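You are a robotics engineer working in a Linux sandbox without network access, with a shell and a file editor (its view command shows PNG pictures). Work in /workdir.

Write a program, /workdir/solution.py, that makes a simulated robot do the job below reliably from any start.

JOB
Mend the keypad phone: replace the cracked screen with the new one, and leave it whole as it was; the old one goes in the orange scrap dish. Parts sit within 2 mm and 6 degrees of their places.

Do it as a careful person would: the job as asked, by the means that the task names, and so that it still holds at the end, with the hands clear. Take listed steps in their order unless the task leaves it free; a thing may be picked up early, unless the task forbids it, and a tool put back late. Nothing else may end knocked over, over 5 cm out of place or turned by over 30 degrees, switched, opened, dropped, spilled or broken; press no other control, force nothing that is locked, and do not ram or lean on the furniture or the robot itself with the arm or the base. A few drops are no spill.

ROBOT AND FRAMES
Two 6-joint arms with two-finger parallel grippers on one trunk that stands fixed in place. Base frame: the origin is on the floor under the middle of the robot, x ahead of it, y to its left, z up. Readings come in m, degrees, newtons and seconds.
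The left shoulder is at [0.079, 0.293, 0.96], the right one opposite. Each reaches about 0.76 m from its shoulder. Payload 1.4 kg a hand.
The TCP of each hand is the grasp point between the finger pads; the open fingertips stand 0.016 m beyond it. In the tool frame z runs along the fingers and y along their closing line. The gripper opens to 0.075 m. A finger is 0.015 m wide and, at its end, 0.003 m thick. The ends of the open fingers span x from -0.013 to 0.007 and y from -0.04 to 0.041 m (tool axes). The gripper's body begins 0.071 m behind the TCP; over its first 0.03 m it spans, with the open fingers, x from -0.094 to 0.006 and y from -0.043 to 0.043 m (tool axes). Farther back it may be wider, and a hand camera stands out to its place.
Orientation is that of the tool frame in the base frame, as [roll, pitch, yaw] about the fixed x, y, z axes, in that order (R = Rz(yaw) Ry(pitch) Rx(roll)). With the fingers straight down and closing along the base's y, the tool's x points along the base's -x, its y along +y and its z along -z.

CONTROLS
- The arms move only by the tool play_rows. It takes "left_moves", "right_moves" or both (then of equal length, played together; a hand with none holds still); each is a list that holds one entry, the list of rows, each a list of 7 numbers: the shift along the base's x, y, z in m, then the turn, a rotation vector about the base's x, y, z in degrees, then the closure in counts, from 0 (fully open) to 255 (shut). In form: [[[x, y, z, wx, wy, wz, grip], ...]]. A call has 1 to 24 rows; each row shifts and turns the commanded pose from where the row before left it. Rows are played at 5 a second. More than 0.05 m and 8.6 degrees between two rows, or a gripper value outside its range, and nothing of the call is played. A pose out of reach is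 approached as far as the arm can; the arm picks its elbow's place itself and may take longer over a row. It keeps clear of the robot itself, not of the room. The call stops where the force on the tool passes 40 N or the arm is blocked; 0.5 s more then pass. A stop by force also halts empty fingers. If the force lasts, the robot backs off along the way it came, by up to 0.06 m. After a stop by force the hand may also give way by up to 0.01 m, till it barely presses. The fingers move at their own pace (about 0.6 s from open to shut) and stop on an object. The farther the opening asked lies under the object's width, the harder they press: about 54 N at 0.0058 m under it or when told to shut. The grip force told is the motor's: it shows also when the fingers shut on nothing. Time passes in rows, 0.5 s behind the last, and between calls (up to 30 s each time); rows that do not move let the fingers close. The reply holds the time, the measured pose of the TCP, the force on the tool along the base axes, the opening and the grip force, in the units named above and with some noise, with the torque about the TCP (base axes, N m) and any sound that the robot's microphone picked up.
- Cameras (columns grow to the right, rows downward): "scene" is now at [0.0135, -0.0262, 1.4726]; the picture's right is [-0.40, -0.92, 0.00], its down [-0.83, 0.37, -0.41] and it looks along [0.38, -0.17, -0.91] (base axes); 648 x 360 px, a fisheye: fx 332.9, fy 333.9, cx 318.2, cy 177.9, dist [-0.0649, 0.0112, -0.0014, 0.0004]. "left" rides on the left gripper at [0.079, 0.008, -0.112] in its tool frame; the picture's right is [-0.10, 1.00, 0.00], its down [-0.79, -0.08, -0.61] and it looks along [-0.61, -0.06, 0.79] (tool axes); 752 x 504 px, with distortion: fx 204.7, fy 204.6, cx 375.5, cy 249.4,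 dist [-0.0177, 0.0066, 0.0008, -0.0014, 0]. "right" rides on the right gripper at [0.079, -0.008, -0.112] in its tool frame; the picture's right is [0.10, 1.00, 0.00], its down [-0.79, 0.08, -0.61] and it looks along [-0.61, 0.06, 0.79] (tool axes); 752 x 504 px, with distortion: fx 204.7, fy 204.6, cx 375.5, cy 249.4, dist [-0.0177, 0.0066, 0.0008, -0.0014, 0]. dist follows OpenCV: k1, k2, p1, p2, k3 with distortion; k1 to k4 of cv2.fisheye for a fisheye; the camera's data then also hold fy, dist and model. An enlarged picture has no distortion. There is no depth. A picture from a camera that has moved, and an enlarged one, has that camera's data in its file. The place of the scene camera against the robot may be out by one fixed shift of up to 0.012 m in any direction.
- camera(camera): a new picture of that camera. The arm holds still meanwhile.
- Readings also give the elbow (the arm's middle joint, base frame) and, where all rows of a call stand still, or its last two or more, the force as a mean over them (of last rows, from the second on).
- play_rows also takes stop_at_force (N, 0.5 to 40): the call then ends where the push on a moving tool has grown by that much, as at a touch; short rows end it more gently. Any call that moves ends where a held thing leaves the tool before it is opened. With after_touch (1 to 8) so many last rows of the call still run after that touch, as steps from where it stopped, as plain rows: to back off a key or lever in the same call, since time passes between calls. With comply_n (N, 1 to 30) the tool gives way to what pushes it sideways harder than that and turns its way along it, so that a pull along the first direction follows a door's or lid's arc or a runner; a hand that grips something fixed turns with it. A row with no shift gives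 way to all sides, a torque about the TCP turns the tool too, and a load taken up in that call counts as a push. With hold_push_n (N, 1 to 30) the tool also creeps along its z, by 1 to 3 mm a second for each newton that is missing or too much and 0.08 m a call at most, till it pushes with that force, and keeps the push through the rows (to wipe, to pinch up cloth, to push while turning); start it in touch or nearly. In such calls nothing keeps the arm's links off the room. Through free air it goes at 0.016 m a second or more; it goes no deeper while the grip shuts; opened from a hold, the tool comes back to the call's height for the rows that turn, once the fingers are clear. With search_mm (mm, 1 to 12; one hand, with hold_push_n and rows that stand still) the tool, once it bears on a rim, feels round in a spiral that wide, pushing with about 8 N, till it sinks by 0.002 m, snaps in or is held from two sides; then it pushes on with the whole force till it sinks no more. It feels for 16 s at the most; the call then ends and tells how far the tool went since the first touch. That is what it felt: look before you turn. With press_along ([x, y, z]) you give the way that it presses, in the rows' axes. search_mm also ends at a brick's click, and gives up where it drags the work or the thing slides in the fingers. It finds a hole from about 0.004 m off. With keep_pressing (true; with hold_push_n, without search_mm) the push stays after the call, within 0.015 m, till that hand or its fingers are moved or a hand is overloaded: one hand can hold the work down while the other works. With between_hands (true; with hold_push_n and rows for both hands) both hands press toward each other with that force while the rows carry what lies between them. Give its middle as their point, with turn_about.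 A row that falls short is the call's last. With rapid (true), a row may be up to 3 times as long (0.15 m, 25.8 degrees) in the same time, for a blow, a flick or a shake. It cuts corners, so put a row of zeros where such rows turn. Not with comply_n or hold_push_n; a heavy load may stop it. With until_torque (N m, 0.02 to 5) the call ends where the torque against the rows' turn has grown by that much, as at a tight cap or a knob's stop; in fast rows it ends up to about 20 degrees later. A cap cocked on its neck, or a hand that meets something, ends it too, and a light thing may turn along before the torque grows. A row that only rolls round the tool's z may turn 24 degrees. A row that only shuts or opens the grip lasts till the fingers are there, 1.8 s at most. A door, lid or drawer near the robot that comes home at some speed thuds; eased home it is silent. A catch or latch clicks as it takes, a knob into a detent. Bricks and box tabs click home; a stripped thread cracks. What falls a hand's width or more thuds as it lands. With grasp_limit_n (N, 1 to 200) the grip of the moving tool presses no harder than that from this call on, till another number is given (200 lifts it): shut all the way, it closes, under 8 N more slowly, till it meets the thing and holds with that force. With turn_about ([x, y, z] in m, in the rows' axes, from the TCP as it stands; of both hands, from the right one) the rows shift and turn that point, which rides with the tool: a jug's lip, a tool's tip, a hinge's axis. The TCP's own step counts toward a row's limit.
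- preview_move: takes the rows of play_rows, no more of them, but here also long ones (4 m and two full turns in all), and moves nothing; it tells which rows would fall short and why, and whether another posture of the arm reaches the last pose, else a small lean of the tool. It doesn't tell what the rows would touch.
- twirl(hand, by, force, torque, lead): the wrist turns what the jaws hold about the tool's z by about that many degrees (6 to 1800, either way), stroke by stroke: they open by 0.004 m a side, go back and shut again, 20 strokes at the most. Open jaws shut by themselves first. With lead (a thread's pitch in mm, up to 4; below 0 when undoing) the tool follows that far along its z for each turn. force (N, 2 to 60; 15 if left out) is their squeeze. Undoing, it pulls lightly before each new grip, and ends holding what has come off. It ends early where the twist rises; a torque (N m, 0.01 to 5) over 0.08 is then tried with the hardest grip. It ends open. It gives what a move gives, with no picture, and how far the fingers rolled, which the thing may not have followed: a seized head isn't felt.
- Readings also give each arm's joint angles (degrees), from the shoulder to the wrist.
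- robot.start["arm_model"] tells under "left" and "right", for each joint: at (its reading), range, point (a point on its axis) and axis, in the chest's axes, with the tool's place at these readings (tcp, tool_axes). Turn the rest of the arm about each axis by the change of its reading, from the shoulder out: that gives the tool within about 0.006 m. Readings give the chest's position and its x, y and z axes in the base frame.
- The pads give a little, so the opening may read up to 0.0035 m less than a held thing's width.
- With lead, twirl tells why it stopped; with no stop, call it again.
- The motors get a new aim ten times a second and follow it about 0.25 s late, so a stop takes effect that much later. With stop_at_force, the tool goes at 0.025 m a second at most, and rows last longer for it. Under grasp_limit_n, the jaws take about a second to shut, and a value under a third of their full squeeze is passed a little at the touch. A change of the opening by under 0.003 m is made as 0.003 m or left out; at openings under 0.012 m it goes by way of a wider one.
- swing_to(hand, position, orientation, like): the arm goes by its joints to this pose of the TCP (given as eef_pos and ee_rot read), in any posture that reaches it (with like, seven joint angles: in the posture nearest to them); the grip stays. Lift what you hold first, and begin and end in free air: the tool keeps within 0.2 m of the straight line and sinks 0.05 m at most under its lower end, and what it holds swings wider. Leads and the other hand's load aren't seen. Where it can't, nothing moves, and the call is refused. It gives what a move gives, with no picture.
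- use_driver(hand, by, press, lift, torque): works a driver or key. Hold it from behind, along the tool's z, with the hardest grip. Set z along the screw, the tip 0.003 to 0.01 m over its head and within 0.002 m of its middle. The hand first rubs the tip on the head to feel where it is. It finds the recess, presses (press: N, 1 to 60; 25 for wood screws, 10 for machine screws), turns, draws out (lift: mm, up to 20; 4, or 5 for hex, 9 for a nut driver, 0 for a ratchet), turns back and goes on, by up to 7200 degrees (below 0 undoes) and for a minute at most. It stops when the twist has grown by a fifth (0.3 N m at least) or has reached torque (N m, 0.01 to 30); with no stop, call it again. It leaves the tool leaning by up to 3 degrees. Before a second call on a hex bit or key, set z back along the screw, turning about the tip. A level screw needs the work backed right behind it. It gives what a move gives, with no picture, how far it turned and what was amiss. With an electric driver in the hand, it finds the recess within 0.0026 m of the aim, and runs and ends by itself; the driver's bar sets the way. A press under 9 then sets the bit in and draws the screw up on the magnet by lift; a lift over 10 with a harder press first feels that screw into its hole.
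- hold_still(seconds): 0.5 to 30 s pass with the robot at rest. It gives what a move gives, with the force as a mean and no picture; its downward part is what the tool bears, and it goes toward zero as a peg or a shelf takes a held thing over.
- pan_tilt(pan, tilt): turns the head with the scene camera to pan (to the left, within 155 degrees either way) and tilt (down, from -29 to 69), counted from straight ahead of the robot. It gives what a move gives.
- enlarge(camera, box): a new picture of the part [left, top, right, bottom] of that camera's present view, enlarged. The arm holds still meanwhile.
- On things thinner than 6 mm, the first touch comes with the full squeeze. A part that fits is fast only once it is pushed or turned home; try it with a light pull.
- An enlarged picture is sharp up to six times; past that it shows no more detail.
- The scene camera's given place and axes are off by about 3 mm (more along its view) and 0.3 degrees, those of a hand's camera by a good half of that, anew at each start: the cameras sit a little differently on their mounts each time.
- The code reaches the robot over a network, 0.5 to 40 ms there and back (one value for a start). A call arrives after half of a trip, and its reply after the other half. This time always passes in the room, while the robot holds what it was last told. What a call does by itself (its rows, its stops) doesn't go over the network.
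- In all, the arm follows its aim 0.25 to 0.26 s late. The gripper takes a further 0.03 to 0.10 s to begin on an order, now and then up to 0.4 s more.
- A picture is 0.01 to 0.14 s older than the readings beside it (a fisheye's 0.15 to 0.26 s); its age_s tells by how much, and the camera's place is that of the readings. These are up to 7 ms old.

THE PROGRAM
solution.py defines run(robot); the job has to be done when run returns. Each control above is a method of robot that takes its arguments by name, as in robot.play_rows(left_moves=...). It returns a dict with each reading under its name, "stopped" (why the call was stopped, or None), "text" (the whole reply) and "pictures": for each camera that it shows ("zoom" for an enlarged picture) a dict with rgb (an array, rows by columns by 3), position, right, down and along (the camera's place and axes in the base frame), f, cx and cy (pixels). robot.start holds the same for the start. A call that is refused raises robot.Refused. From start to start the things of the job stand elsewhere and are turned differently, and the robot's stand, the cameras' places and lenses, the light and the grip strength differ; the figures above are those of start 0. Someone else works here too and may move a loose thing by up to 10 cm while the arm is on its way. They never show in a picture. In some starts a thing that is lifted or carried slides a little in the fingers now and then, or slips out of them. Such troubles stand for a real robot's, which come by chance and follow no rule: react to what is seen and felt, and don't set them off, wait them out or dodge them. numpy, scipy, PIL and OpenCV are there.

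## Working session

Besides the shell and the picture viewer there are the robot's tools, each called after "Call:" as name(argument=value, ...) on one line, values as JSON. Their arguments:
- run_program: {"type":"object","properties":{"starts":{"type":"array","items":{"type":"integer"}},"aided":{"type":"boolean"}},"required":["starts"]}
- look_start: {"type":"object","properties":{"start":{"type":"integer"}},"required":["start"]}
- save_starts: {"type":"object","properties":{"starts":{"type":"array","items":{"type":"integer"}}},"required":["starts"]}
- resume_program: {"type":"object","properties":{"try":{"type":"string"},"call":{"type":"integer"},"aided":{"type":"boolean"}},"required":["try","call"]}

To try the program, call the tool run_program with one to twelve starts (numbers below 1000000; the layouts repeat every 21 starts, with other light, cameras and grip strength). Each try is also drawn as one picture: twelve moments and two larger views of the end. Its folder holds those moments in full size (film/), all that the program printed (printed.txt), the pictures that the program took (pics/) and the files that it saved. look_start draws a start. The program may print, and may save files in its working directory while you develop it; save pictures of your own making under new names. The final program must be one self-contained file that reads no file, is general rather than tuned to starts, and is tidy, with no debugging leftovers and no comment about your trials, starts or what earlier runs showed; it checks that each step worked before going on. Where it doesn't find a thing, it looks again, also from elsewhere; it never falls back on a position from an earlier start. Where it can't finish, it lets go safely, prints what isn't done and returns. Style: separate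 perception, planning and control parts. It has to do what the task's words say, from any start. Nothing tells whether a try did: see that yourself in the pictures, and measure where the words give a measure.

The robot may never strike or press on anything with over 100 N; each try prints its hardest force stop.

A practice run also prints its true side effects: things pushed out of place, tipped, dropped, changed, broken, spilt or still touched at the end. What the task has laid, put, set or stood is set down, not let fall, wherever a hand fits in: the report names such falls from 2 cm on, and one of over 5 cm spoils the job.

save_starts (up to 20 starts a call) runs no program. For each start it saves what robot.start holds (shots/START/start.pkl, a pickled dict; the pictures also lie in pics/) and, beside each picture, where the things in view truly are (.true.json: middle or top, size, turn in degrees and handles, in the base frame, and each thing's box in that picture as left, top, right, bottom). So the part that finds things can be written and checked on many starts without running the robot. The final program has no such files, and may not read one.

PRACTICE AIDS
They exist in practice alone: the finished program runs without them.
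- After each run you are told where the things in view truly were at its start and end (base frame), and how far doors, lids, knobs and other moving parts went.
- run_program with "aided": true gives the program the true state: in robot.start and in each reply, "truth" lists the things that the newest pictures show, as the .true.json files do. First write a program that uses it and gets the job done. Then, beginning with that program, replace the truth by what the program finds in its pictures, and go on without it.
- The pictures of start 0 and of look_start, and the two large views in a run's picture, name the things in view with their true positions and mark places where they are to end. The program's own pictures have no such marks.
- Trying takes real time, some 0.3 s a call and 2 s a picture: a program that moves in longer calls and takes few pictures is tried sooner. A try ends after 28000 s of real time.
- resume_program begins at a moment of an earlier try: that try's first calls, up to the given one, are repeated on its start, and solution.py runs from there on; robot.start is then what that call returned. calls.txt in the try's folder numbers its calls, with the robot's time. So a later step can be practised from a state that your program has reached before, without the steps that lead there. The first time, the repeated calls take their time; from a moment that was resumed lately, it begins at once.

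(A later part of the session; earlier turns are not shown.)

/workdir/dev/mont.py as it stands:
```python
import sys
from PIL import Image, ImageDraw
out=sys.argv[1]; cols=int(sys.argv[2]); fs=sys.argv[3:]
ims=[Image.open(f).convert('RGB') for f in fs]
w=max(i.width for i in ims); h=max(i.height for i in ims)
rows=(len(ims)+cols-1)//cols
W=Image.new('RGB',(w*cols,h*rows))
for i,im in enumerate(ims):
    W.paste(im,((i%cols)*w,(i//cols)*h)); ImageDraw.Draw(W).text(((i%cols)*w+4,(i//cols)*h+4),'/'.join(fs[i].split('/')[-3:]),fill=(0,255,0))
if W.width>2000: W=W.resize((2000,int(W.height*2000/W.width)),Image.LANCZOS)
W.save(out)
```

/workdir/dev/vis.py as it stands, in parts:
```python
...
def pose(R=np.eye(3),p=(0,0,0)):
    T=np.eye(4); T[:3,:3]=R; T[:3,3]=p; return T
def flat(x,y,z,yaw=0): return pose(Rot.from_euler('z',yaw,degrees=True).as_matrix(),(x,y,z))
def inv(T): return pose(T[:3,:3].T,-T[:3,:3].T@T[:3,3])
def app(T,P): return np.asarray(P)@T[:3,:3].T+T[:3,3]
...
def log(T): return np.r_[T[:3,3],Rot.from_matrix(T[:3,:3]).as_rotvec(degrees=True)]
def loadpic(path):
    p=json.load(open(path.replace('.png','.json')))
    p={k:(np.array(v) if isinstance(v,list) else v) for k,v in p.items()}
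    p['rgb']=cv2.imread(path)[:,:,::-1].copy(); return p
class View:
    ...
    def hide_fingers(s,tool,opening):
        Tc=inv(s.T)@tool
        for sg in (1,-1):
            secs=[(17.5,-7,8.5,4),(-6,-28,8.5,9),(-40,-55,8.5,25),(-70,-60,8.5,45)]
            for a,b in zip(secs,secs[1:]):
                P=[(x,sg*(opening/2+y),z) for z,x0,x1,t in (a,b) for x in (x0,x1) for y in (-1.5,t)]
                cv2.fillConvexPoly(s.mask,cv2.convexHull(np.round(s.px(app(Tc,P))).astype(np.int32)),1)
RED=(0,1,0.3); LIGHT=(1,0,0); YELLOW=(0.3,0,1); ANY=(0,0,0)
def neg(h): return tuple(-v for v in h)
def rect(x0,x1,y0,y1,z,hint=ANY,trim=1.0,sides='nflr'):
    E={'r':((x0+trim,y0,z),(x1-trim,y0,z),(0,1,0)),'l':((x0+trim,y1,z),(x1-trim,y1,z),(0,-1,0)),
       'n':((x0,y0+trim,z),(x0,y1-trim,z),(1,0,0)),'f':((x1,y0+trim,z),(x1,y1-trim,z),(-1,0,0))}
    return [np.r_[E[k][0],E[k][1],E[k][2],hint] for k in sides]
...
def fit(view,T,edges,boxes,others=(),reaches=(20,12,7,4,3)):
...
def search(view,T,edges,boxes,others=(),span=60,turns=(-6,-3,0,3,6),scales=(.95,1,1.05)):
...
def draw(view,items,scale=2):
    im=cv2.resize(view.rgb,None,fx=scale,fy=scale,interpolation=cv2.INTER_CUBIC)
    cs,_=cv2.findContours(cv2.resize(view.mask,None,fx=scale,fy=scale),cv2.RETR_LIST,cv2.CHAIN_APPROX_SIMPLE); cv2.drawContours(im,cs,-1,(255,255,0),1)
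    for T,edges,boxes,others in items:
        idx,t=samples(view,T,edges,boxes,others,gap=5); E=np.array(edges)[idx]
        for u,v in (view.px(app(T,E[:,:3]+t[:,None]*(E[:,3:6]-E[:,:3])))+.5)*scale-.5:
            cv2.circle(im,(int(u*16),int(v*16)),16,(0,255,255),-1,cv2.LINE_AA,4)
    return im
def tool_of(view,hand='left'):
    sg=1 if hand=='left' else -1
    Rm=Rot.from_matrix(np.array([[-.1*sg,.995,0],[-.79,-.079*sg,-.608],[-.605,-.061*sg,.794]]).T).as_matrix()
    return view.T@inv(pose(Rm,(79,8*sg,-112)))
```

View /tmp/a.png

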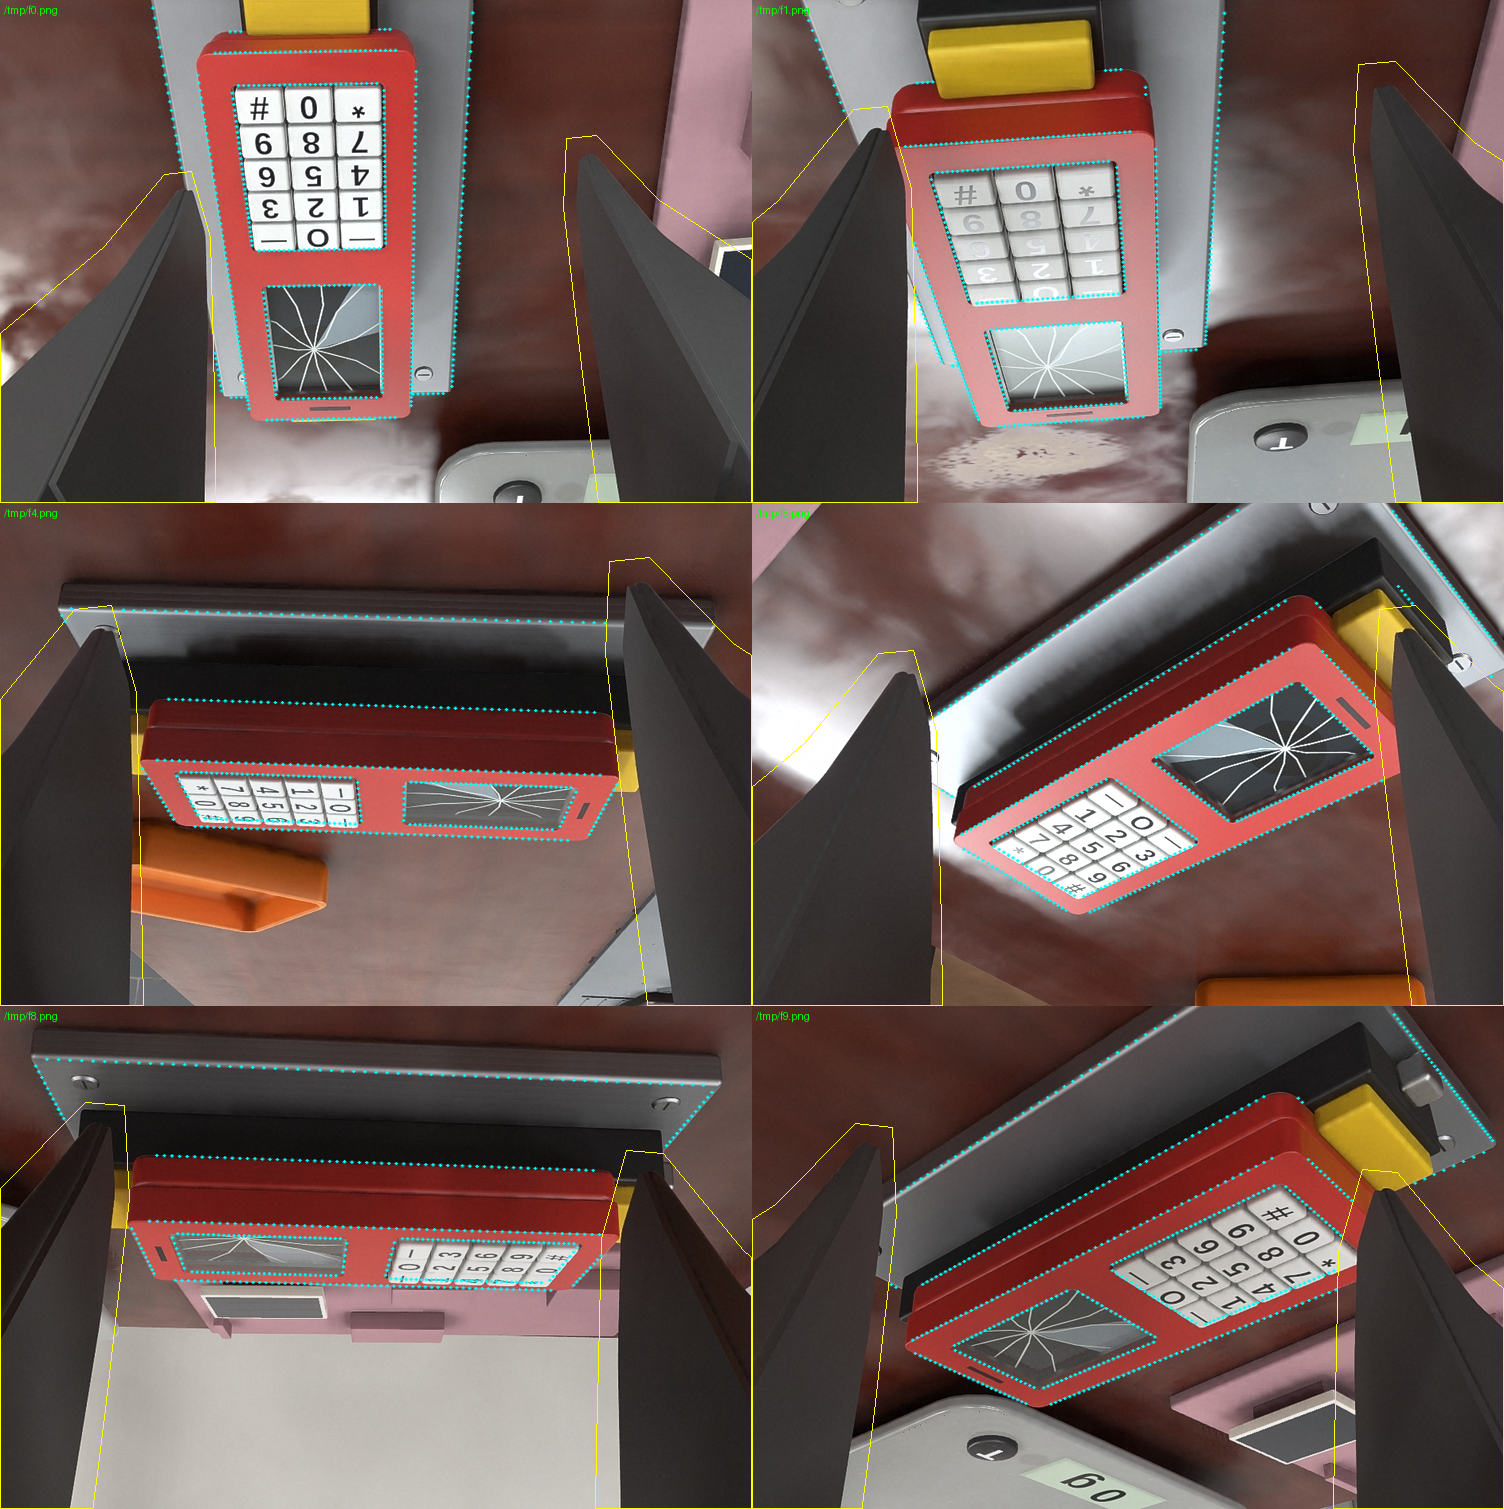

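```bash
cd /workdir; cat > dev/t4.py <<'EOF'
import sys; sys.path.insert(0,'/workdir/dev')
from base import *; from kin import *
np.set_printoptions(precision=2)
st=pickle.load(open('shots/2/start.pkl','rb')); K=Kin(st,'left')
L=pickle.load(open('runs/004_start2/log.pkl','rb'))
p=np.array(st['left_eef_pos']); R=Rot.from_euler('xyz',st['left_ee_rot'],degrees=True).as_matrix()
qc=K.at; 
for n,k,r in L:
    if n=='play_rows' and 'left_moves' in k:
        for row in k['left_moves'][0]:
            p=p+row[:3]; R=Rot.from_rotvec(row[3:6],degrees=True).as_matrix()@R
        pr=np.array(r['left_eef_pos']); Rr=Rot.from_euler('xyz',r['left_ee_rot'],degrees=True).as_matrix()
        qj=np.array(r['left_joint angles'])[K.idx]
        qc,e=K.ik(p,R,qj); qr,e2=K.ik(pr,Rr,qj)
        print(np.array(k['left_moves'][0][0][:3])*1000,'cmd-read',(p-pr)*1000,'dq',qc-qr,'qr',qr,'model err',qr-qj)
EOF
python3 dev/t4.py
```

```text
[ 0.   28.57  0.  ] cmd-read [ 0.5 -3.6 -1.3] dq [ 0.39  0.2   0.12 -0.02 -0.55  0.49] qr [-10.64   3.32  91.89  84.42  89.83 -10.72] model err [-0.04 -0.08  0.09 -0.08 -0.07  0.08]
[  3.92 -20.32 -16.98] cmd-read [-1.21 -3.7  -2.28] dq [ 0.47  0.41  0.01 -0.23 -0.33  0.64] qr [19.69 33.22 91.69 68.97 84.49 19.01] model err [-0.01  0.02  0.09 -0.03 -0.01  0.01]
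[ -5.4  -0.4 -11.4] cmd-read [ 0.09 -2.4   1.42] dq [ 0.53 -0.44  0.12 -0.21  0.31  0.53] qr [ 23.51  21.96 114.05  44.75  89.46  23.73] model err [ 0.01 -0.04  0.15 -0.05  0.06  0.03]
[4.7  5.49 0.34] cmd-read [1.25 0.22 1.72] dq [-0.18 -0.38  0.03 -0.12 -0.13 -0.08] qr [ 19.71  23.5  110.63  45.9   89.72 -50.38] model err [ 0.01 -0.1   0.13 -0.1  -0.08  0.02]
[-1.67 -6.13  0.02] cmd-read [ 2.32 -1.29  2.72] dq [ 0.02 -0.12 -0.56  0.34  0.02  0.32] qr [ 26.46  23.41 110.93  46.18  90.44  76.28] model err [ 0.06 -0.09  0.13 -0.12  0.04  0.08]
[  4.41 -14.    -0.45] cmd-read [-0.38 -1.79 -3.28] dq [ 0.21  0.86 -0.73  0.22 -0.06 -0.19] qr [39.39 48.1  69.39 61.89 89.88 40.11] model err [-0.01 -0.1   0.19 -0.11 -0.02  0.01]
[-10.9    0.23  -3.67] cmd-read [ 1.31 -1.29  0.62] dq [ 0.13 -0.21  0.27 -0.69  0.37  0.14] qr [ 47.97  32.22  99.6   35.5  104.28  45.9 ] model err [-0.03 -0.08  0.   -0.   -0.02  0.1 ]
[4.62 6.43 2.03] cmd-read [-0.04  0.91 -0.1 ] dq [-0.1   0.24 -0.37  0.54  0.    0.06] qr [38.9  33.99 92.83 42.17 88.64 -5.97] model err [ 0.   -0.11  0.23 -0.13  0.04 -0.07]
[6.51 0.23 0.27] cmd-read [ 0.86 -0.59 -0.  ] dq [ 0.09  0.46 -0.78  0.52  0.22 -0.24] qr [ 39.28  48.56  68.23  63.28  90.08 -50.2 ] model err [-0.02 -0.14  0.23 -0.12 -0.02  0.1 ]
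[ 0.66 11.16 -2.56] cmd-read [ 3.06 -0.99  4.9 ] dq [-0.28 -0.2  -0.79  0.61 -0.61 -0.22] qr [ 22.75  31.22 102.68  34.2   63.36 -64.63] model err [-0.05 -0.08  0.18 -0.1  -0.04  0.07]
[ 5.86 -8.61  2.17] cmd-read [-0.91 -0.36 -2.63] dq [ 0.26  0.48 -0.26  0.2   0.46  0.02] qr [ 33.42  51.11  61.2   68.28  78.9  -96.55] model err [ 0.02 -0.19  0.4  -0.22 -0.    0.05]
[-6.63  0.41  0.27] cmd-read [ 0.09 -0.96  2.87] dq [ 0.22 -0.39 -0.01  0.04  0.37  0.26] qr [ 38.9   47.1   70.37  63.46  89.29 -21.29] model err [-0.   -0.1   0.17 -0.14 -0.01  0.01]
[-4.54  5.44  6.63] cmd-read [1.89 1.04 3.57] dq [-0.21 -0.38 -0.35  0.29  0.24  0.13] qr [31.46 28.1  87.95 64.47 90.28 31.18] model err [ 0.06 -0.1   0.05 -0.03  0.08  0.08]
[0. 0. 0.] cmd-read [1.69 1.14 3.97] dq [-0.17 -0.4  -0.41  0.43  0.32  0.17] qr [31.42 28.12 88.01 64.34 90.19 31.14] model err [ 0.02 -0.08  0.21 -0.16 -0.01  0.04]
[0. 0. 0.] cmd-read [1.69 1.04 3.97] dq [-0.15 -0.39 -0.43  0.43  0.32  0.18] qr [31.41 28.11 88.03 64.33 90.19 31.12] model err [ 0.01 -0.09  0.23 -0.17 -0.01  0.02]
[0. 0. 0.] cmd-read [1.69 1.04 3.97] dq [-0.15 -0.39 -0.43  0.43  0.32  0.18] qr [31.41 28.11 88.03 64.33 90.19 31.12] model err [ 0.01 -0.09  0.13 -0.17 -0.01  0.02]
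[1. 0. 0.] cmd-read [2.89 1.14 4.07] dq [-0.26 -0.3  -0.6   0.38  0.29 -0.02] qr [31.44 28.21 87.92 64.48 90.22 31.26] model err [ 0.04  0.01  0.12 -0.02  0.02  0.06]
[1. 0. 0.] cmd-read [2.59 1.44 3.17] dq [-0.25 -0.08 -0.68  0.52  0.36 -0.01] qr [31.35 28.19 87.71 64.44 90.16 31.17] model err [ 0.05 -0.01  0.21 -0.16 -0.04  0.07]
[1. 0. 0.] cmd-read [1.99 1.44 1.87] dq [-0.2   0.09 -0.6   0.49  0.34 -0.06] qr [31.22 28.2  87.35 64.56 90.17 31.14] model err [ 0.02  0.    0.05  0.06 -0.03  0.04]
[1. 0. 0.] cmd-read [0.89 1.84 0.47] dq [-0.19  0.2  -0.38  0.47  0.27 -0.06] qr [31.14 28.29 86.84 64.67 90.24 31.06] model err [ 0.04 -0.01  0.04 -0.03  0.04 -0.04]
[1. 0. 0.] cmd-read [1.49 1.04 0.47] dq [-0.13  0.41 -0.71  0.58  0.27 -0.09] qr [31.   28.26 86.88 64.66 90.24 31.02] model err [ 0.   -0.04  0.08 -0.04  0.04  0.02]
[1. 0. 0.] cmd-read [1.19 0.24 0.47] dq [-0.01  0.45 -0.76  0.6   0.27  0.03] qr [30.81 28.42 86.64 64.74 90.24 30.83] model err [0.01 0.02 0.04 0.04 0.04 0.03]
[-1.  0.  0.] cmd-read [-0.31  1.14 -0.33] dq [-0.02  0.31 -0.33  0.53  0.26  0.02] qr [30.89 28.37 86.5  64.71 90.26 30.91] model err [-0.01 -0.03  0.1   0.01  0.06  0.01]
[-1.  0.  0.] cmd-read [-0.31  1.04  0.17] dq [ 0.    0.08 -0.14  0.34  0.27  0.04] qr [30.94 28.4  86.6  64.8  90.24 30.96] model err [ 0.04  0.    0.1  -0.    0.04  0.06]
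[-1.  0.  0.] cmd-read [-1.21  1.04  0.17] dq [ 0.07 -0.09  0.12  0.26  0.27  0.11] qr [30.95 28.38 86.63 64.79 90.24 30.97] model err [ 0.05 -0.02  0.13 -0.01  0.04  0.07]
[-1.  0.  0.] cmd-read [-0.51  0.44  1.37] dq [ 0.11 -0.25  0.03  0.2   0.34  0.25] qr [30.98 28.35 87.01 64.75 90.18 30.9 ] model err [-0.02 -0.05  0.11 -0.05 -0.02  0.  ]
[-1.  0.  0.] cmd-read [-0.11  0.54  2.07] dq [ 0.08 -0.43  0.1   0.09  0.36  0.22] qr [31.1  28.34 87.22 64.77 90.16 31.01] model err [-0.   -0.06  0.02 -0.03 -0.04  0.01]
[-1.  0.  0.] cmd-read [-0.31 -0.06  1.77] dq [ 0.16 -0.52  0.28 -0.14  0.32  0.29] qr [31.1  28.24 87.32 64.91 90.19 31.01] model err [-0.    0.04 -0.08  0.01 -0.01  0.01]
[0. 1. 0.] cmd-read [0.59 0.44 2.07] dq [ 0.02 -0.42  0.06 -0.02  0.32  0.16] qr [31.1  28.03 87.71 64.73 90.19 31.02] model err [ 0.   -0.07  0.11 -0.07 -0.01  0.02]
[0. 1. 0.] cmd-read [ 0.39 -0.46  2.27] dq [ 0.17 -0.35 -0.09  0.06  0.32  0.11] qr [30.83 27.84 88.04 64.59 90.19 30.94] model err [ 0.03 -0.06  0.14 -0.01 -0.01 -0.06]
[0. 1. 0.] cmd-read [0.99 0.54 2.17] dq [-0.02 -0.48  0.11 -0.15  0.29  0.02] qr [30.9  27.86 88.   64.74 90.23 30.91] model err [-0.   -0.04  0.   -0.06  0.03  0.01]
[0. 1. 0.] cmd-read [1.19 0.84 2.37] dq [-0.06 -0.57  0.18 -0.21  0.34 -0.02] qr [30.8  27.84 88.11 64.75 90.18 30.82] model err [ 0.   -0.06  0.11 -0.05 -0.02  0.02]
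[0. 1. 0.] cmd-read [0.69 1.44 1.97] dq [-0.09 -0.49  0.19 -0.08  0.32 -0.15] qr [30.71 27.65 88.26 64.56 90.19 30.83] model err [ 0.01 -0.05  0.16 -0.14 -0.01  0.13]
[0. 1. 0.] cmd-read [1.59 2.04 1.57] dq [-0.28 -0.3   0.02 -0.02  0.27 -0.14] qr [30.77 27.35 88.6  64.44 90.24 30.69] model err [ 0.07 -0.05  0.1  -0.06  0.04  0.09]
[ 0. -1.  0.] cmd-read [1.89 0.24 1.87] dq [-0.05 -0.27 -0.15 -0.11  0.29 -0.01] qr [30.67 27.42 88.6  64.59 90.23 30.69] model err [-0.03 -0.08  0.1  -0.11  0.03  0.09]
[ 0. -1.  0.] cmd-read [ 1.99 -0.46  1.97] dq [ 0.02 -0.18 -0.3  -0.05  0.29  0.16] qr [30.73 27.45 88.58 64.58 90.23 30.65] model err [ 0.03 -0.05  0.18 -0.12  0.03 -0.05]
[ 0. -1.  0.] cmd-read [ 0.99 -0.16  0.97] dq [ 0.05 -0.14 -0.09 -0.07  0.27  0.19] qr [30.82 27.52 88.2  64.66 90.24 30.74] model err [ 0.02  0.02 -0.   -0.04  0.04 -0.06]
[ 0. -1.  0.] cmd-read [ 0.99 -1.16  0.97] dq [ 0.17 -0.03 -0.26 -0.01  0.27  0.31] qr [30.82 27.52 88.2  64.66 90.24 30.74] model err [ 0.02  0.02 -0.   -0.04  0.04  0.04]
[ 0. -1.  0.] cmd-read [ 0.29 -2.06  0.57] dq [ 0.38  0.11 -0.35  0.08  0.31  0.31] qr [30.75 27.5  88.12 64.63 90.21 30.87] model err [-0.05 -0.1   0.12 -0.07  0.01 -0.03]
[ 0. -1.  0.] cmd-read [-0.01 -1.06 -0.33] dq [ 0.25  0.18 -0.21  0.09  0.29  0.29] qr [31.   27.54 87.82 64.67 90.23 31.02] model err [-0.   -0.06  0.12 -0.03  0.03  0.02]
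[0. 0. 1.] cmd-read [-0.01 -1.16  0.47] dq [ 0.27  0.16 -0.37  0.27  0.29  0.31] qr [30.98 27.52 87.8  64.71 90.23 31.  ] model err [-0.02  0.02  0.1  -0.09  0.03  0.  ]
[0. 0. 1.] cmd-read [-0.11 -1.16  1.47] dq [ 0.27  0.1  -0.5   0.47  0.29  0.31] qr [30.98 27.53 87.77 64.72 90.23 31.  ] model err [-0.02  0.03  0.07 -0.08  0.03 -0.  ]
[0. 0. 1.] cmd-read [-0.11 -1.16  2.47] dq [ 0.27  0.06 -0.67  0.68  0.29  0.31] qr [30.98 27.53 87.77 64.72 90.23 31.  ] model err [-0.02  0.03  0.07 -0.08  0.03 -0.  ]
[0. 0. 1.] cmd-read [-0.61 -0.06  1.47] dq [ 0.19  0.01 -0.36  0.55  0.32  0.23] qr [31.06 27.54 87.29 65.06 90.19 31.08] model err [-0.04 -0.06 -0.01 -0.04 -0.01 -0.02]
[0. 0. 1.] cmd-read [-0.61  0.04  1.67] dq [ 0.18 -0.01 -0.37  0.58  0.32  0.21] qr [31.08 27.51 87.14 65.23 90.19 31.09] model err [-0.02 -0.09  0.04  0.03 -0.01  0.09]
[0. 0. 1.] cmd-read [-0.71  0.14  1.77] dq [ 0.17 -0.04 -0.35  0.59  0.32  0.21] qr [31.08 27.51 86.94 65.44 90.19 31.1 ] model err [-0.02 -0.09  0.04  0.04 -0.01  0.1 ]
[ 0.  0. -1.] cmd-read [-0.91  0.74  1.07] dq [ 0.09 -0.04 -0.17  0.5   0.27  0.13] qr [31.16 27.54 86.94 65.32 90.24 31.18] model err [-0.04  0.04  0.04  0.02  0.04  0.08]
[ 0.  0. -1.] cmd-read [0.09 0.24 1.17] dq [ 0.08 -0.01 -0.27  0.34  0.29  0.12] qr [31.17 27.56 87.21 65.26 90.23 31.19] model err [-0.03 -0.04  0.11 -0.04  0.03  0.09]
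[ 0.  0. -1.] cmd-read [-0.21  0.04  0.37] dq [ 0.13 -0.01 -0.09  0.16  0.29  0.17] qr [31.12 27.6  87.19 65.23 90.23 31.14] model err [ 0.02 -0.    0.09 -0.07  0.03  0.04]
[ 0.  0. -1.] cmd-read [-0.71  0.34 -0.63] dq [ 0.12  0.12 -0.01  0.18  0.27  0.16] qr [31.13 27.51 87.28 65.01 90.24 31.15] model err [ 0.03 -0.09  0.18 -0.09  0.04  0.05]
[ 0.  0. -1.] cmd-read [-0.01 -0.16 -0.53] dq [ 0.14  0.09 -0.03  0.    0.29  0.18] qr [31.11 27.59 87.47 64.97 90.23 31.13] model err [ 0.01 -0.01  0.07 -0.03  0.03  0.03]
[ 0.  0. -1.] cmd-read [ 0.09 -0.16 -1.53] dq [ 0.13  0.16  0.11 -0.2   0.29  0.17] qr [31.12 27.57 87.5  64.96 90.23 31.14] model err [ 0.02 -0.03  0.1  -0.04  0.03  0.04]
[-8.33 25.13  7.6 ] cmd-read [-2.81  0.34  2.97] dq [-0.04 -0.72  0.09  0.61 -0.12 -0.  ] qr [ 10.22   4.66 107.64  67.68  90.41  10.24] model err [ 0.02 -0.04  0.04 -0.02 -0.09  0.04]
```

```bash
cd /workdir; python3 - <<'EOF'
import sys; sys.path.insert(0,'dev')
from vis import *
from PIL import Image
P='runs/005_start2/pics/'
out=[]
for f,pts in (('009_zoom.png',[(240,197),(516,173)]),('011_zoom.png',[(278,195),(476,177)]),('016_zoom.png',[(376,186),(376,186)]),('005_zoom.png',[(168,203),(590,167)])):
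    v=View(loadpic(P+f)); print(v.f,v.c,log(inv(tool_of(v))@v.T))
    row=[]
    for u,w in pts:
        c=v.rgb[w-15:w+35,u-25:u+25].astype(float); c=np.clip(c*1.7,0,255).astype(np.uint8)
        row.append(cv2.resize(c,None,fx=8,fy=8,interpolation=cv2.INTER_CUBIC))
    out.append(np.hstack(row))
Image.fromarray(np.vstack([np.hstack(out[:2]),np.hstack(out[2:])])).save('/tmp/a.png')
import pickle
for s in range(0,20,4):
    st=pickle.load(open(f'shots/{s}/start.pkl','rb')); p=st['pictures']['left']
    T=pose(Rot.from_euler('xyz',st['left_ee_rot'],degrees=True).as_matrix(),np.array(st['left_eef_pos'])*1000)
    np.set_printoptions(precision=4); print((inv(T)@View(p).T)[:3].ravel())
EOF
```

```text
812.5 [373.  289.6] [  79.      8.   -112.    -28.18  -31.17   91.95]
812.5 [373.  289.6] [  79.      8.   -112.    -28.18  -31.17   91.95]
812.5 [373.  289.6] [  79.      8.   -112.    -28.18  -31.17   91.95]
812.5 [373.  289.6] [  79.      8.   -112.    -28.18  -31.17   91.95]
[  -0.0984   -0.7866   -0.6096   79.0008    0.9951   -0.0784   -0.0595    7.6751   -0.001    -0.6125    0.7905 -112.3929]
[  -0.0992   -0.786    -0.6102   78.9106    0.9951   -0.078    -0.0612    7.5742    0.0005   -0.6133    0.7899 -112.4036]
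[  -0.0971   -0.7863   -0.6101   78.7828    0.9953   -0.0767   -0.0595    7.6511   -0.       -0.613     0.7901 -112.2709]
[  -0.0989   -0.7867   -0.6093   79.0934    0.9951   -0.0789   -0.0597    8.5317   -0.0011   -0.6122    0.7907 -112.5477]
[  -0.0967   -0.7869   -0.6095   79.0169    0.9953   -0.0766   -0.059     7.6887   -0.0003   -0.6124    0.7906 -112.4157]
```

View /tmp/a.png

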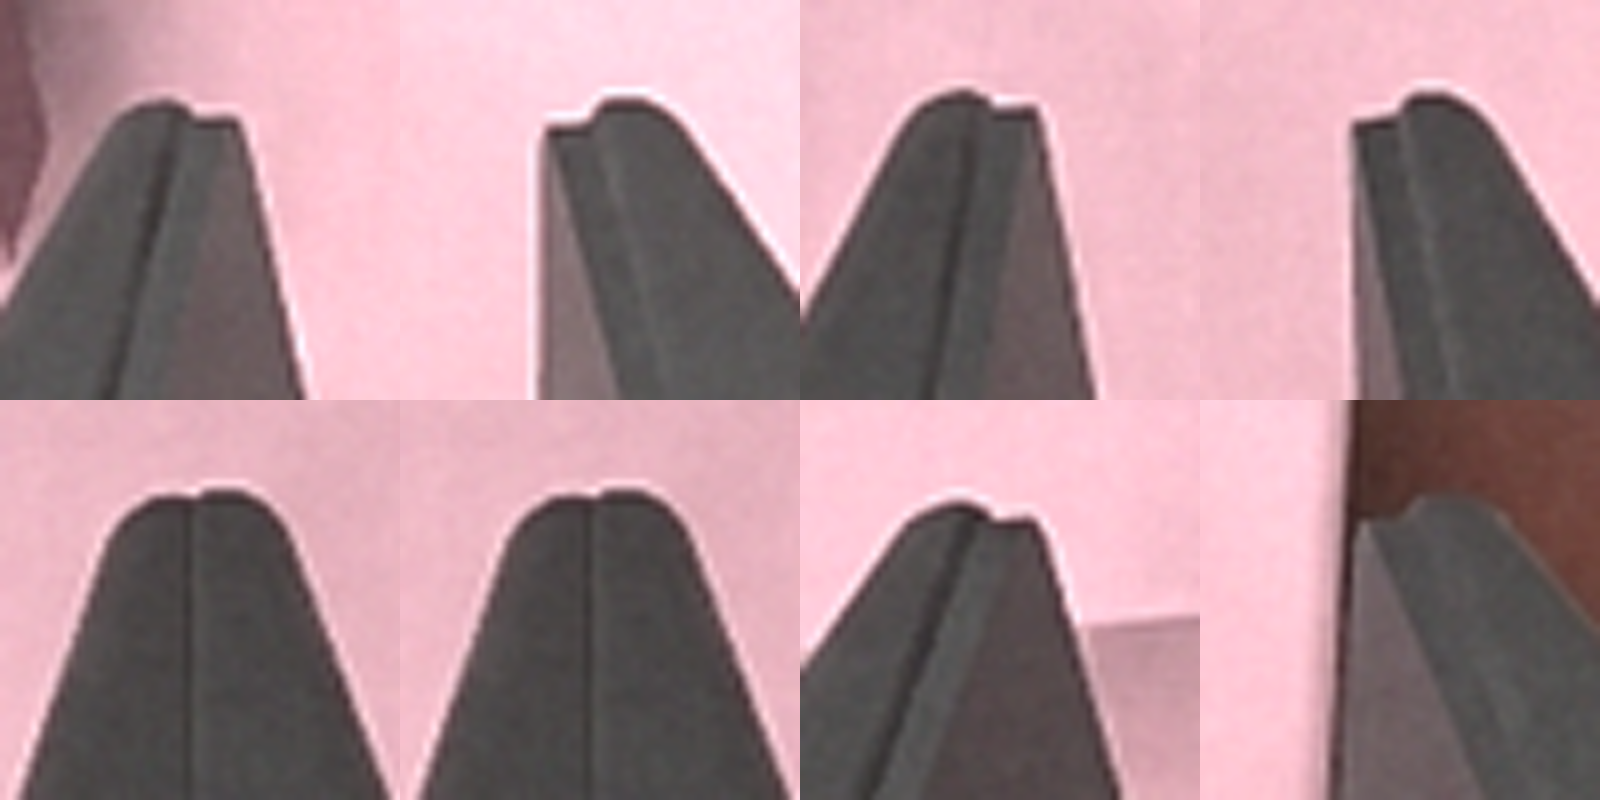

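```bash
cd /workdir; cat > dev/exp.py <<'EOF'
MOUNT=pose(Rot.from_matrix(np.array([[-.098,.995,0],[-.7866,-.078,-.6127],[-.6097,-.06,.7903]]).T).as_matrix(),(79,7.7,-112.4))
class E:
    def __init__(s,robot,corner=(3.7,1.0,16.2)):
        s.r=robot; s.last=robot.start; s.grip=0; s.log=[]; s.corner=pose(p=corner)
        s.dR=np.eye(3); s.dp=np.zeros(3); s.k=0
    def call(s,name,**k):
        r=getattr(s.r,name)(**k)
        if 'left_eef_pos' in r: s.last=r
        s.log.append((name,k,r)); return r
    def read(s): return pose(Rot.from_euler('xyz',s.last['left_ee_rot'],degrees=True).as_matrix(),np.array(s.last['left_eef_pos'])*1000)
    def hand(s):
        T=s.read()@s.corner; return pose(s.dR@T[:3,:3],T[:3,3]+s.dp)
    def rel(s,d,w=(0,0,0),step=25,hold=0,**k):
        d=np.array(d,float); w=np.array(w,float)
        n=max(1,int(np.ceil(max(np.linalg.norm(d)/step,np.linalg.norm(w)/7))))
        rows=[list(map(float,list(d/n/1000)+list(w/n)+[s.grip]))]*n+[[0]*6+[s.grip]]*hold
        while rows:
            r=s.call('play_rows',left_moves=[rows[:24]],**k); rows=rows[24:]
            for key in r:
                if 'reach' in key or 'sound' in key or 'heard' in key: print('   !!',key,r[key])
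            if r['stopped']: print('STOP',r['stopped']); break
        return r
    def step_to(s,H,**k):
        Tt=pose(s.dR.T@H[:3,:3],H[:3,3]-s.dp)@inv(s.corner); T=s.read()
        return s.rel(Tt[:3,3]-T[:3,3],Rot.from_matrix(Tt[:3,:3]@T[:3,:3].T).as_rotvec(degrees=True),**k)
    def err(s,H):
        T=s.hand(); return np.r_[H[:3,3]-T[:3,3],Rot.from_matrix(H[:3,:3]@T[:3,:3].T).as_rotvec(degrees=True)]
    def go(s,H,tol=0.7,n=5,**k):
        for i in range(n):
            e=s.err(H)
            if np.abs(e[:3]).max()<tol and np.abs(e[3:]).max()<1.0: break
            if i==0: s.step_to(H,**k)
            else: s.rel(e[:3]*.8,np.where(np.abs(e[3:])>.7,e[3:]*.6,0))
    def jaws(s,w,**k):
        s.grip=float(np.clip((75-w)/75*255,0,255)); return s.rel([0,0,0],**k)
    def zoom(s,Q,hw):
        cam=s.hand()@inv(s.corner)@MOUNT; c=app(inv(cam),Q); u,v=204.7*c[:2]/c[2]+[375.5,249.4]
        hh=hw*504/752
        u=np.clip(u,hw,751-hw); v=np.clip(v,hh,503-hh)
        r=s.call('enlarge',camera='left',box=[int(u-hw),int(v-hh),int(u+hw),int(v+hh)])
        V=View(r['pictures']['zoom']); V.hide_fingers(V.T@inv(MOUNT)@s.corner@pose(p=(-5.5,0,-15.5)),s.last['left_opening']*1000)
        V.cam=cam; return V
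    def locate(s,W,model,Q,hw=100,span=0):
        V=s.zoom(app(W,Q),hw); e,b=model; T=inv(V.cam)@W
        if span: T=search(V,T,e,b,span=span)
        T,q,n=fit(V,T,e,b,reaches=(20,12,7,4,3) if span else (10,7,4,3))
        H=W@inv(T)@inv(MOUNT)@s.corner; Hr=s.read()@s.corner
        s.dR=H[:3,:3]@Hr[:3,:3].T; s.dp=H[:3,3]-Hr[:3,3]
        print('  locate q %.2f n %d'%(q,n),'hand',app(inv(W),H[:3,3]),'dp',s.dp,'dR',log(pose(s.dR))[3:])
        s.k+=1; cv2.imwrite('fit%02d.png'%s.k,draw(V,[(T,e,b,())],1)[:,:,::-1]); s.log.append(('fit',dict(T=T,H=H),{}))
        return V
    def show(s,tag='',names=()):
        l=s.last
        print(tag,l['time_s'],'hand',s.hand()[:3,3],'F',l['left_force'],l.get('left_mean force'),'open',l['left_opening'],l['left_gripper_force'],l['stopped'])
        for t in l.get('truth') or []:
            if t['name'] in names: print('     ',t['name'],t['centre'],t['yaw'],t['tilt'],t['foot_top_z'])
    def dump(s): pickle.dump(s.log,open('log.pkl','wb'))
def hpose(W,x,y,z,tilt=0,yaw=0):
    return W@pose((Rot.from_euler('z',yaw,degrees=True)*Rot.from_euler('y',-tilt,degrees=True)).as_matrix()@np.diag([-1.,1,-1]),(x,y,z))
def m_whole():
    e=rect(-56,56,-24,24,38.5,ANY,4)+rect(-55.5,55.5,-23.3,23.3,22.4,RED,4)+rect(6.5,47.5,-15.5,15.5,38.5,neg(RED))+rect(-48.5,-4.7,-16.9,16.9,38.5,neg(RED))+rect(-75,75.5,-39.8,39.8,7.9,ANY,2)
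    return e,[(-56,56,-24,24,30.3,38.5),(-55.5,55.5,-23.3,23.3,22.4,30.3),(-75,75,-40,40,0,8),(-68,68,-14,14,22,28),(-71,71,-16,16,0,22)]
PARTS=('front cover','keypad','screen frame','cracked screen','new screen')
EOF
mk(){ (cat dev/vis.py; echo "import pickle"; cat dev/exp.py; cat) > solution.py; }; declare -f mk > dev/mk.sh
mk <<'EOF'
def run(robot):
    x=E(robot); W=flat(415,0,750)
    robot.play_rows(right_moves=[[[0,-0.03,0,0,0,0,0]]*6])
    x.go(hpose(W,0,0,90,6),n=1)
    x.locate(W,m_whole(),(0,0,35),110,90)
    x.jaws(60)
    x.go(hpose(W,-3,0,45,6)); x.locate(W,m_whole(),(0,0,35),110)
    x.go(hpose(W,-3,0,32.0,6),tol=.5,step=5); x.locate(W,m_whole(),(0,0,35),110)
    x.go(hpose(W,-3,0,32.0,6),tol=.5,step=5); x.locate(W,m_whole(),(0,0,35),110)
    r=x.jaws(0,grasp_limit_n=25); x.show('grip',PARTS); x.locate(W,m_whole(),(0,0,35),110)
    for i in range(12):
        r=x.rel([0,0,2]); x.call('camera',camera='left') if i%3==2 else None; x.show('up',PARTS)
        print([l for l in r['text'].split('\n') if not l.startswith(('left_','right_','chest','head','time','left joints'))])
    x.zoom(app(W,(0,0,45)),110)
    x.rel([0,0,30]); x.zoom(app(W,(0,0,45)),110); x.show('up',PARTS)
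    x.go(hpose(W,-3,110,80,6),n=1)
    r=x.call('camera',camera='scene'); x.show('',PARTS)
    p=r['pictures']['scene']; c=app(inv(View(p).T),(415,0,780)); th=np.arctan(np.hypot(*c[:2])/c[2]); u,v=c[:2]/np.hypot(*c[:2])*th*(1-.065*th*th)*333+[318,178]
    x.call('enlarge',camera='scene',box=[int(u-35),int(v-35),int(u+35),int(v+35)])
    x.dump()
EOF
```

```text
(no output)
```

Call:
run_program(starts=[2], aided=true)

```text
start 2: the program ran to its end; ended at 30 s after 45 calls; force stops 0; side effects: keypad cover is still touched; picture: runs/006_start2/film.png
truly, at the start (base frame, m): new screen middle [0.446, 0.132, 0.766], turned -86.0 degrees; keypad middle [0.388, 0.0, 0.786], turned -90.0 degrees; front cover middle [0.415, 0.0, 0.784], turned -90.0 degrees; cracked screen middle [0.442, 0.0, 0.783], turned -90.0 degrees; orange scrap dish top [0.334, -0.184, 0.754], turned -124.0 degrees; screen rest middle [0.386, 0.162, 0.757], turned -86.0 degrees; scrap dish middle [0.334, -0.184, 0.76], turned -124.0 degrees; kitchen scale tare button middle [0.534, 0.065, 0.769], slid to -0.0 (shut 0.0, open 0.002); kitchen scale middle [0.62, 0.12, 0.759], turned -90.0 degrees
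truly, at the end (base frame, m): new screen middle [0.446, 0.132, 0.766], turned -86.0 degrees; keypad middle [0.388, 0.0, 0.786], turned -90.0 degrees; screen frame middle [0.415, 0.0, 0.783], turned -90.0 degrees; front cover middle [0.41, 0.106, 0.833], turned -90.0 degrees; cracked screen middle [0.442, 0.0, 0.783], turned -90.0 degrees; orange scrap dish top [0.334, -0.184, 0.754], turned -124.0 degrees; screen rest middle [0.386, 0.162, 0.757], turned -86.0 degrees; kitchen scale tare button middle [0.534, 0.065, 0.769], slid to -0.0 (shut 0.0, open 0.002); kitchen scale middle [0.62, 0.12, 0.759], turned -90.0 degrees; scrap dish middle [0.334, -0.184, 0.76], turned -124.0 degrees; good parts tub middle [0.81, 0.15, 0.77], turned -90.0 degrees; scrap parts tub middle [0.81, 0.025, 0.77], turned -90.0 degrees; glue cap middle [0.704, -0.175, 0.763], turned -122.0 degrees
truly, parts that move: kitchen scale tare button slides from 0 (shut) to 2 (open) mm: -0 at the start, -0 to -0 on the way, -0 at the end; tweezer leg turns from 0 (shut) to 3 (open) degrees: -0 at the start, -0 to -0 on the way, -0 at the end
 [0.415, 0.0, 0.783] -90.0 0 [0.78, 0.787]
      front cover [0.414, 0.0, 0.795] -90.0 0 [0.79, 0.799]
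      cracked screen [0.442, 0.0, 0.783] -90.0 0 [0.781, 0.785]
[]
up 25.4 hand [410.49   0.22 794.76] F [-1.0, 0.1, -1.3] None open 0.0471 20.5 None
      new screen [0.446, 0.132, 0.766] -86.0 0 [0.764, 0.768]
      keypad [0.388, 0.0, 0.786] -90.0 0 [0.783, 0.79]
      screen frame [0.415, 0.0, 0.783] -90.0 0 [0.78, 0.787]
      front cover [0.414, 0.001, 0.795] -90.0 0 [0.791, 0.8]
      cracked screen [0.442, 0.0, 0.783] -90.0 0 [0.781, 0.785]
[]
up 26.2 hand [410.36   0.42 798.17] F [-5.1, 5.1, -2.2] None open 0.0471 21.0 None
      new screen [0.446, 0.132, 0.766] -86.0 0 [0.764, 0.768]
      keypad [0.388, 0.0, 0.786] -90.0 0 [0.783, 0.79]
      screen frame [0.415, 0.0, 0.783] -90.0 0 [0.78, 0.787]
      front cover [0.414, 0.001, 0.798] -90.0 0 [0.794, 0.803]
      cracked screen [0.442, 0.0, 0.783] -90.0 0 [0.781, 0.785]
[]
up 26.9 hand [410.19   0.02 799.46] F [1.1, 1.0, -1.9] None open 0.0471 20.8 None
      new screen [0.446, 0.132, 0.766] -86.0 0 [0.764, 0.768]
      keypad [0.388, 0.0, 0.786] -90.0 0 [0.783, 0.79]
      screen frame [0.415, 0.0, 0.783] -90.0 0 [0.78, 0.787]
      front cover [0.414, 0.001, 0.8] -90.0 0 [0.795, 0.804]
      cracked screen [0.442, 0.0, 0.783] -90.0 0 [0.781, 0.785]
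[]
up 27.6 hand [410.69  -0.4  802.66] F [2.2, -1.0, -1.3] None open 0.0471 20.8 None
      new screen [0.446, 0.132, 0.766] -86.0 0 [0.764, 0.768]
      keypad [0.388, 0.0, 0.786] -90.0 0 [0.783, 0.79]
      screen frame [0.415, 0.0, 0.783] -90.0 0 [0.78, 0.787]
      front cover [0.414, 0.0, 0.803] -90.0 0 [0.799, 0.808]
      cracked screen [0.442, 0.0, 0.783] -90.0 0 [0.781, 0.785]
[]
up 28.6 hand [411.19  -0.9  832.86] F [-4.8, 3.7, -2.3] None open 0.0471 21.1 None
      new screen [0.446, 0.132, 0.766] -86.0 0 [0.764, 0.768]
      keypad [0.388, 0.0, 0.786] -90.0 0 [0.783, 0.79]
      screen frame [0.415, 0.0, 0.783] -90.0 0 [0.78, 0.787]
      front cover [0.415, -0.001, 0.833] -90.0 0 [0.829, 0.838]
      cracked screen [0.442, 0.0, 0.783] -90.0 0 [0.781, 0.785]
 30.2 hand [409.66 111.13 831.56] F [2.9, -1.2, 0.0] None open 0.0471 20.5 None
      new screen [0.446, 0.132, 0.766] -86.0 0 [0.764, 0.768]
      keypad [0.388, 0.0, 0.786] -90.0 0 [0.783, 0.79]
      screen frame [0.415, 0.0, 0.783] -90.0 0 [0.78, 0.787]
      front cover [0.41, 0.106, 0.833] -90.0 2 [0.828, 0.839]
      cracked screen [0.442, 0.0, 0.783] -90.0 0 [0.781, 0.785]
```

```bash
cd /workdir/runs/006_start2; grep -v -E "new screen|keypad|screen frame|cracked|^\[\]" printed.txt | head -40; Z=($(ls pics/*zoom.png)); python3 /workdir/dev/mont.py /tmp/a.png 2 fit04.png fit05.png ${Z[@]:5}
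```

```text
  locate q 0.99 n 338 hand [ 1.15 11.39 90.65] dp [ 0.16 11.95 -1.84] dR [0.89 3.44 4.03]
  locate q 0.89 n 318 hand [ 0.24 -1.28 48.05] dp [ 0.53 13.02 -3.35] dR [1.15 3.57 4.04]
  locate q 0.92 n 297 hand [-3.04 -0.03 31.37] dp [ 0.25 12.86 -3.53] dR [1.23 3.7  4.01]
  locate q 0.89 n 305 hand [-1.91 -1.82 34.45] dp [ 0.13 12.81 -3.85] dR [1.18 3.71 3.94]
grip 18.6 hand [413.87   1.3  784.25] F [5.8, -5.2, 0.0] [0.47, -0.37, 0.47] open 0.0471 21.0 None
      front cover [0.415, 0.0, 0.784] -90.0 0 [0.78, 0.789]
  locate q 0.93 n 258 hand [-2.46  0.36 34.06] dp [-1.2  11.87 -4.04] dR [1.28 3.68 3.75]
up 19.4 hand [411.44  -0.84 784.36] F [6.9, -5.7, -1.5] None open 0.0471 20.8 None
      front cover [0.415, 0.0, 0.784] -90.0 0 [0.78, 0.789]
   !! heard pop
up 20.1 hand [410.32  -0.91 783.46] F [-6.4, 6.8, -0.6] None open 0.0471 21.0 None
      front cover [0.415, 0.0, 0.784] -90.0 0 [0.78, 0.789]
['heard: pop']
up 20.9 hand [411.37  -0.97 787.85] F [-0.9, 0.2, -0.6] None open 0.0471 21.2 None
      front cover [0.415, 0.0, 0.788] -90.0 0 [0.784, 0.793]
up 21.6 hand [411.27  -0.77 787.95] F [1.2, -0.8, -1.0] None open 0.0471 20.9 None
      front cover [0.415, 0.0, 0.788] -90.0 0 [0.784, 0.793]
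up 22.4 hand [410.87  -1.24 789.06] F [9.6, -7.6, -1.0] None open 0.0471 20.6 None
      front cover [0.415, 0.0, 0.789] -90.0 0 [0.784, 0.793]
up 23.1 hand [410.81   0.19 789.66] F [0.9, -1.0, -1.1] None open 0.0471 20.2 None
      front cover [0.414, 0.0, 0.79] -90.0 0 [0.786, 0.794]
up 23.9 hand [410.56   1.42 791.27] F [-7.8, 4.9, -0.4] None open 0.0471 21.3 None
      front cover [0.414, 0.001, 0.792] -90.0 0 [0.788, 0.797]
up 24.7 hand [410.89  -0.01 794.36] F [0.8, 0.1, -0.5] None open 0.0471 20.9 None
      front cover [0.414, 0.0, 0.795] -90.0 0 [0.79, 0.799]
up 25.4 hand [410.49   0.22 794.76] F [-1.0, 0.1, -1.3] None open 0.0471 20.5 None
      front cover [0.414, 0.001, 0.795] -90.0 0 [0.791, 0.8]
up 26.2 hand [410.36   0.42 798.17] F [-5.1, 5.1, -2.2] None open 0.0471 21.0 None
      front cover [0.414, 0.001, 0.798] -90.0 0 [0.794, 0.803]
up 26.9 hand [410.19   0.02 799.46] F [1.1, 1.0, -1.9] None open 0.0471 20.8 None
      front cover [0.414, 0.001, 0.8] -90.0 0 [0.795, 0.804]
up 27.6 hand [410.69  -0.4  802.66] F [2.2, -1.0, -1.3] None open 0.0471 20.8 None
      front cover [0.414, 0.0, 0.803] -90.0 0 [0.799, 0.808]
up 28.6 hand [411.19  -0.9  832.86] F [-4.8, 3.7, -2.3] None open 0.0471 21.1 None
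      front cover [0.415, -0.001, 0.833] -90.0 0 [0.829, 0.838]
 30.2 hand [409.66 111.13 831.56] F [2.9, -1.2, 0.0] None open 0.0471 20.5 None
      front cover [0.41, 0.106, 0.833] -90.0 2 [0.828, 0.839]
```

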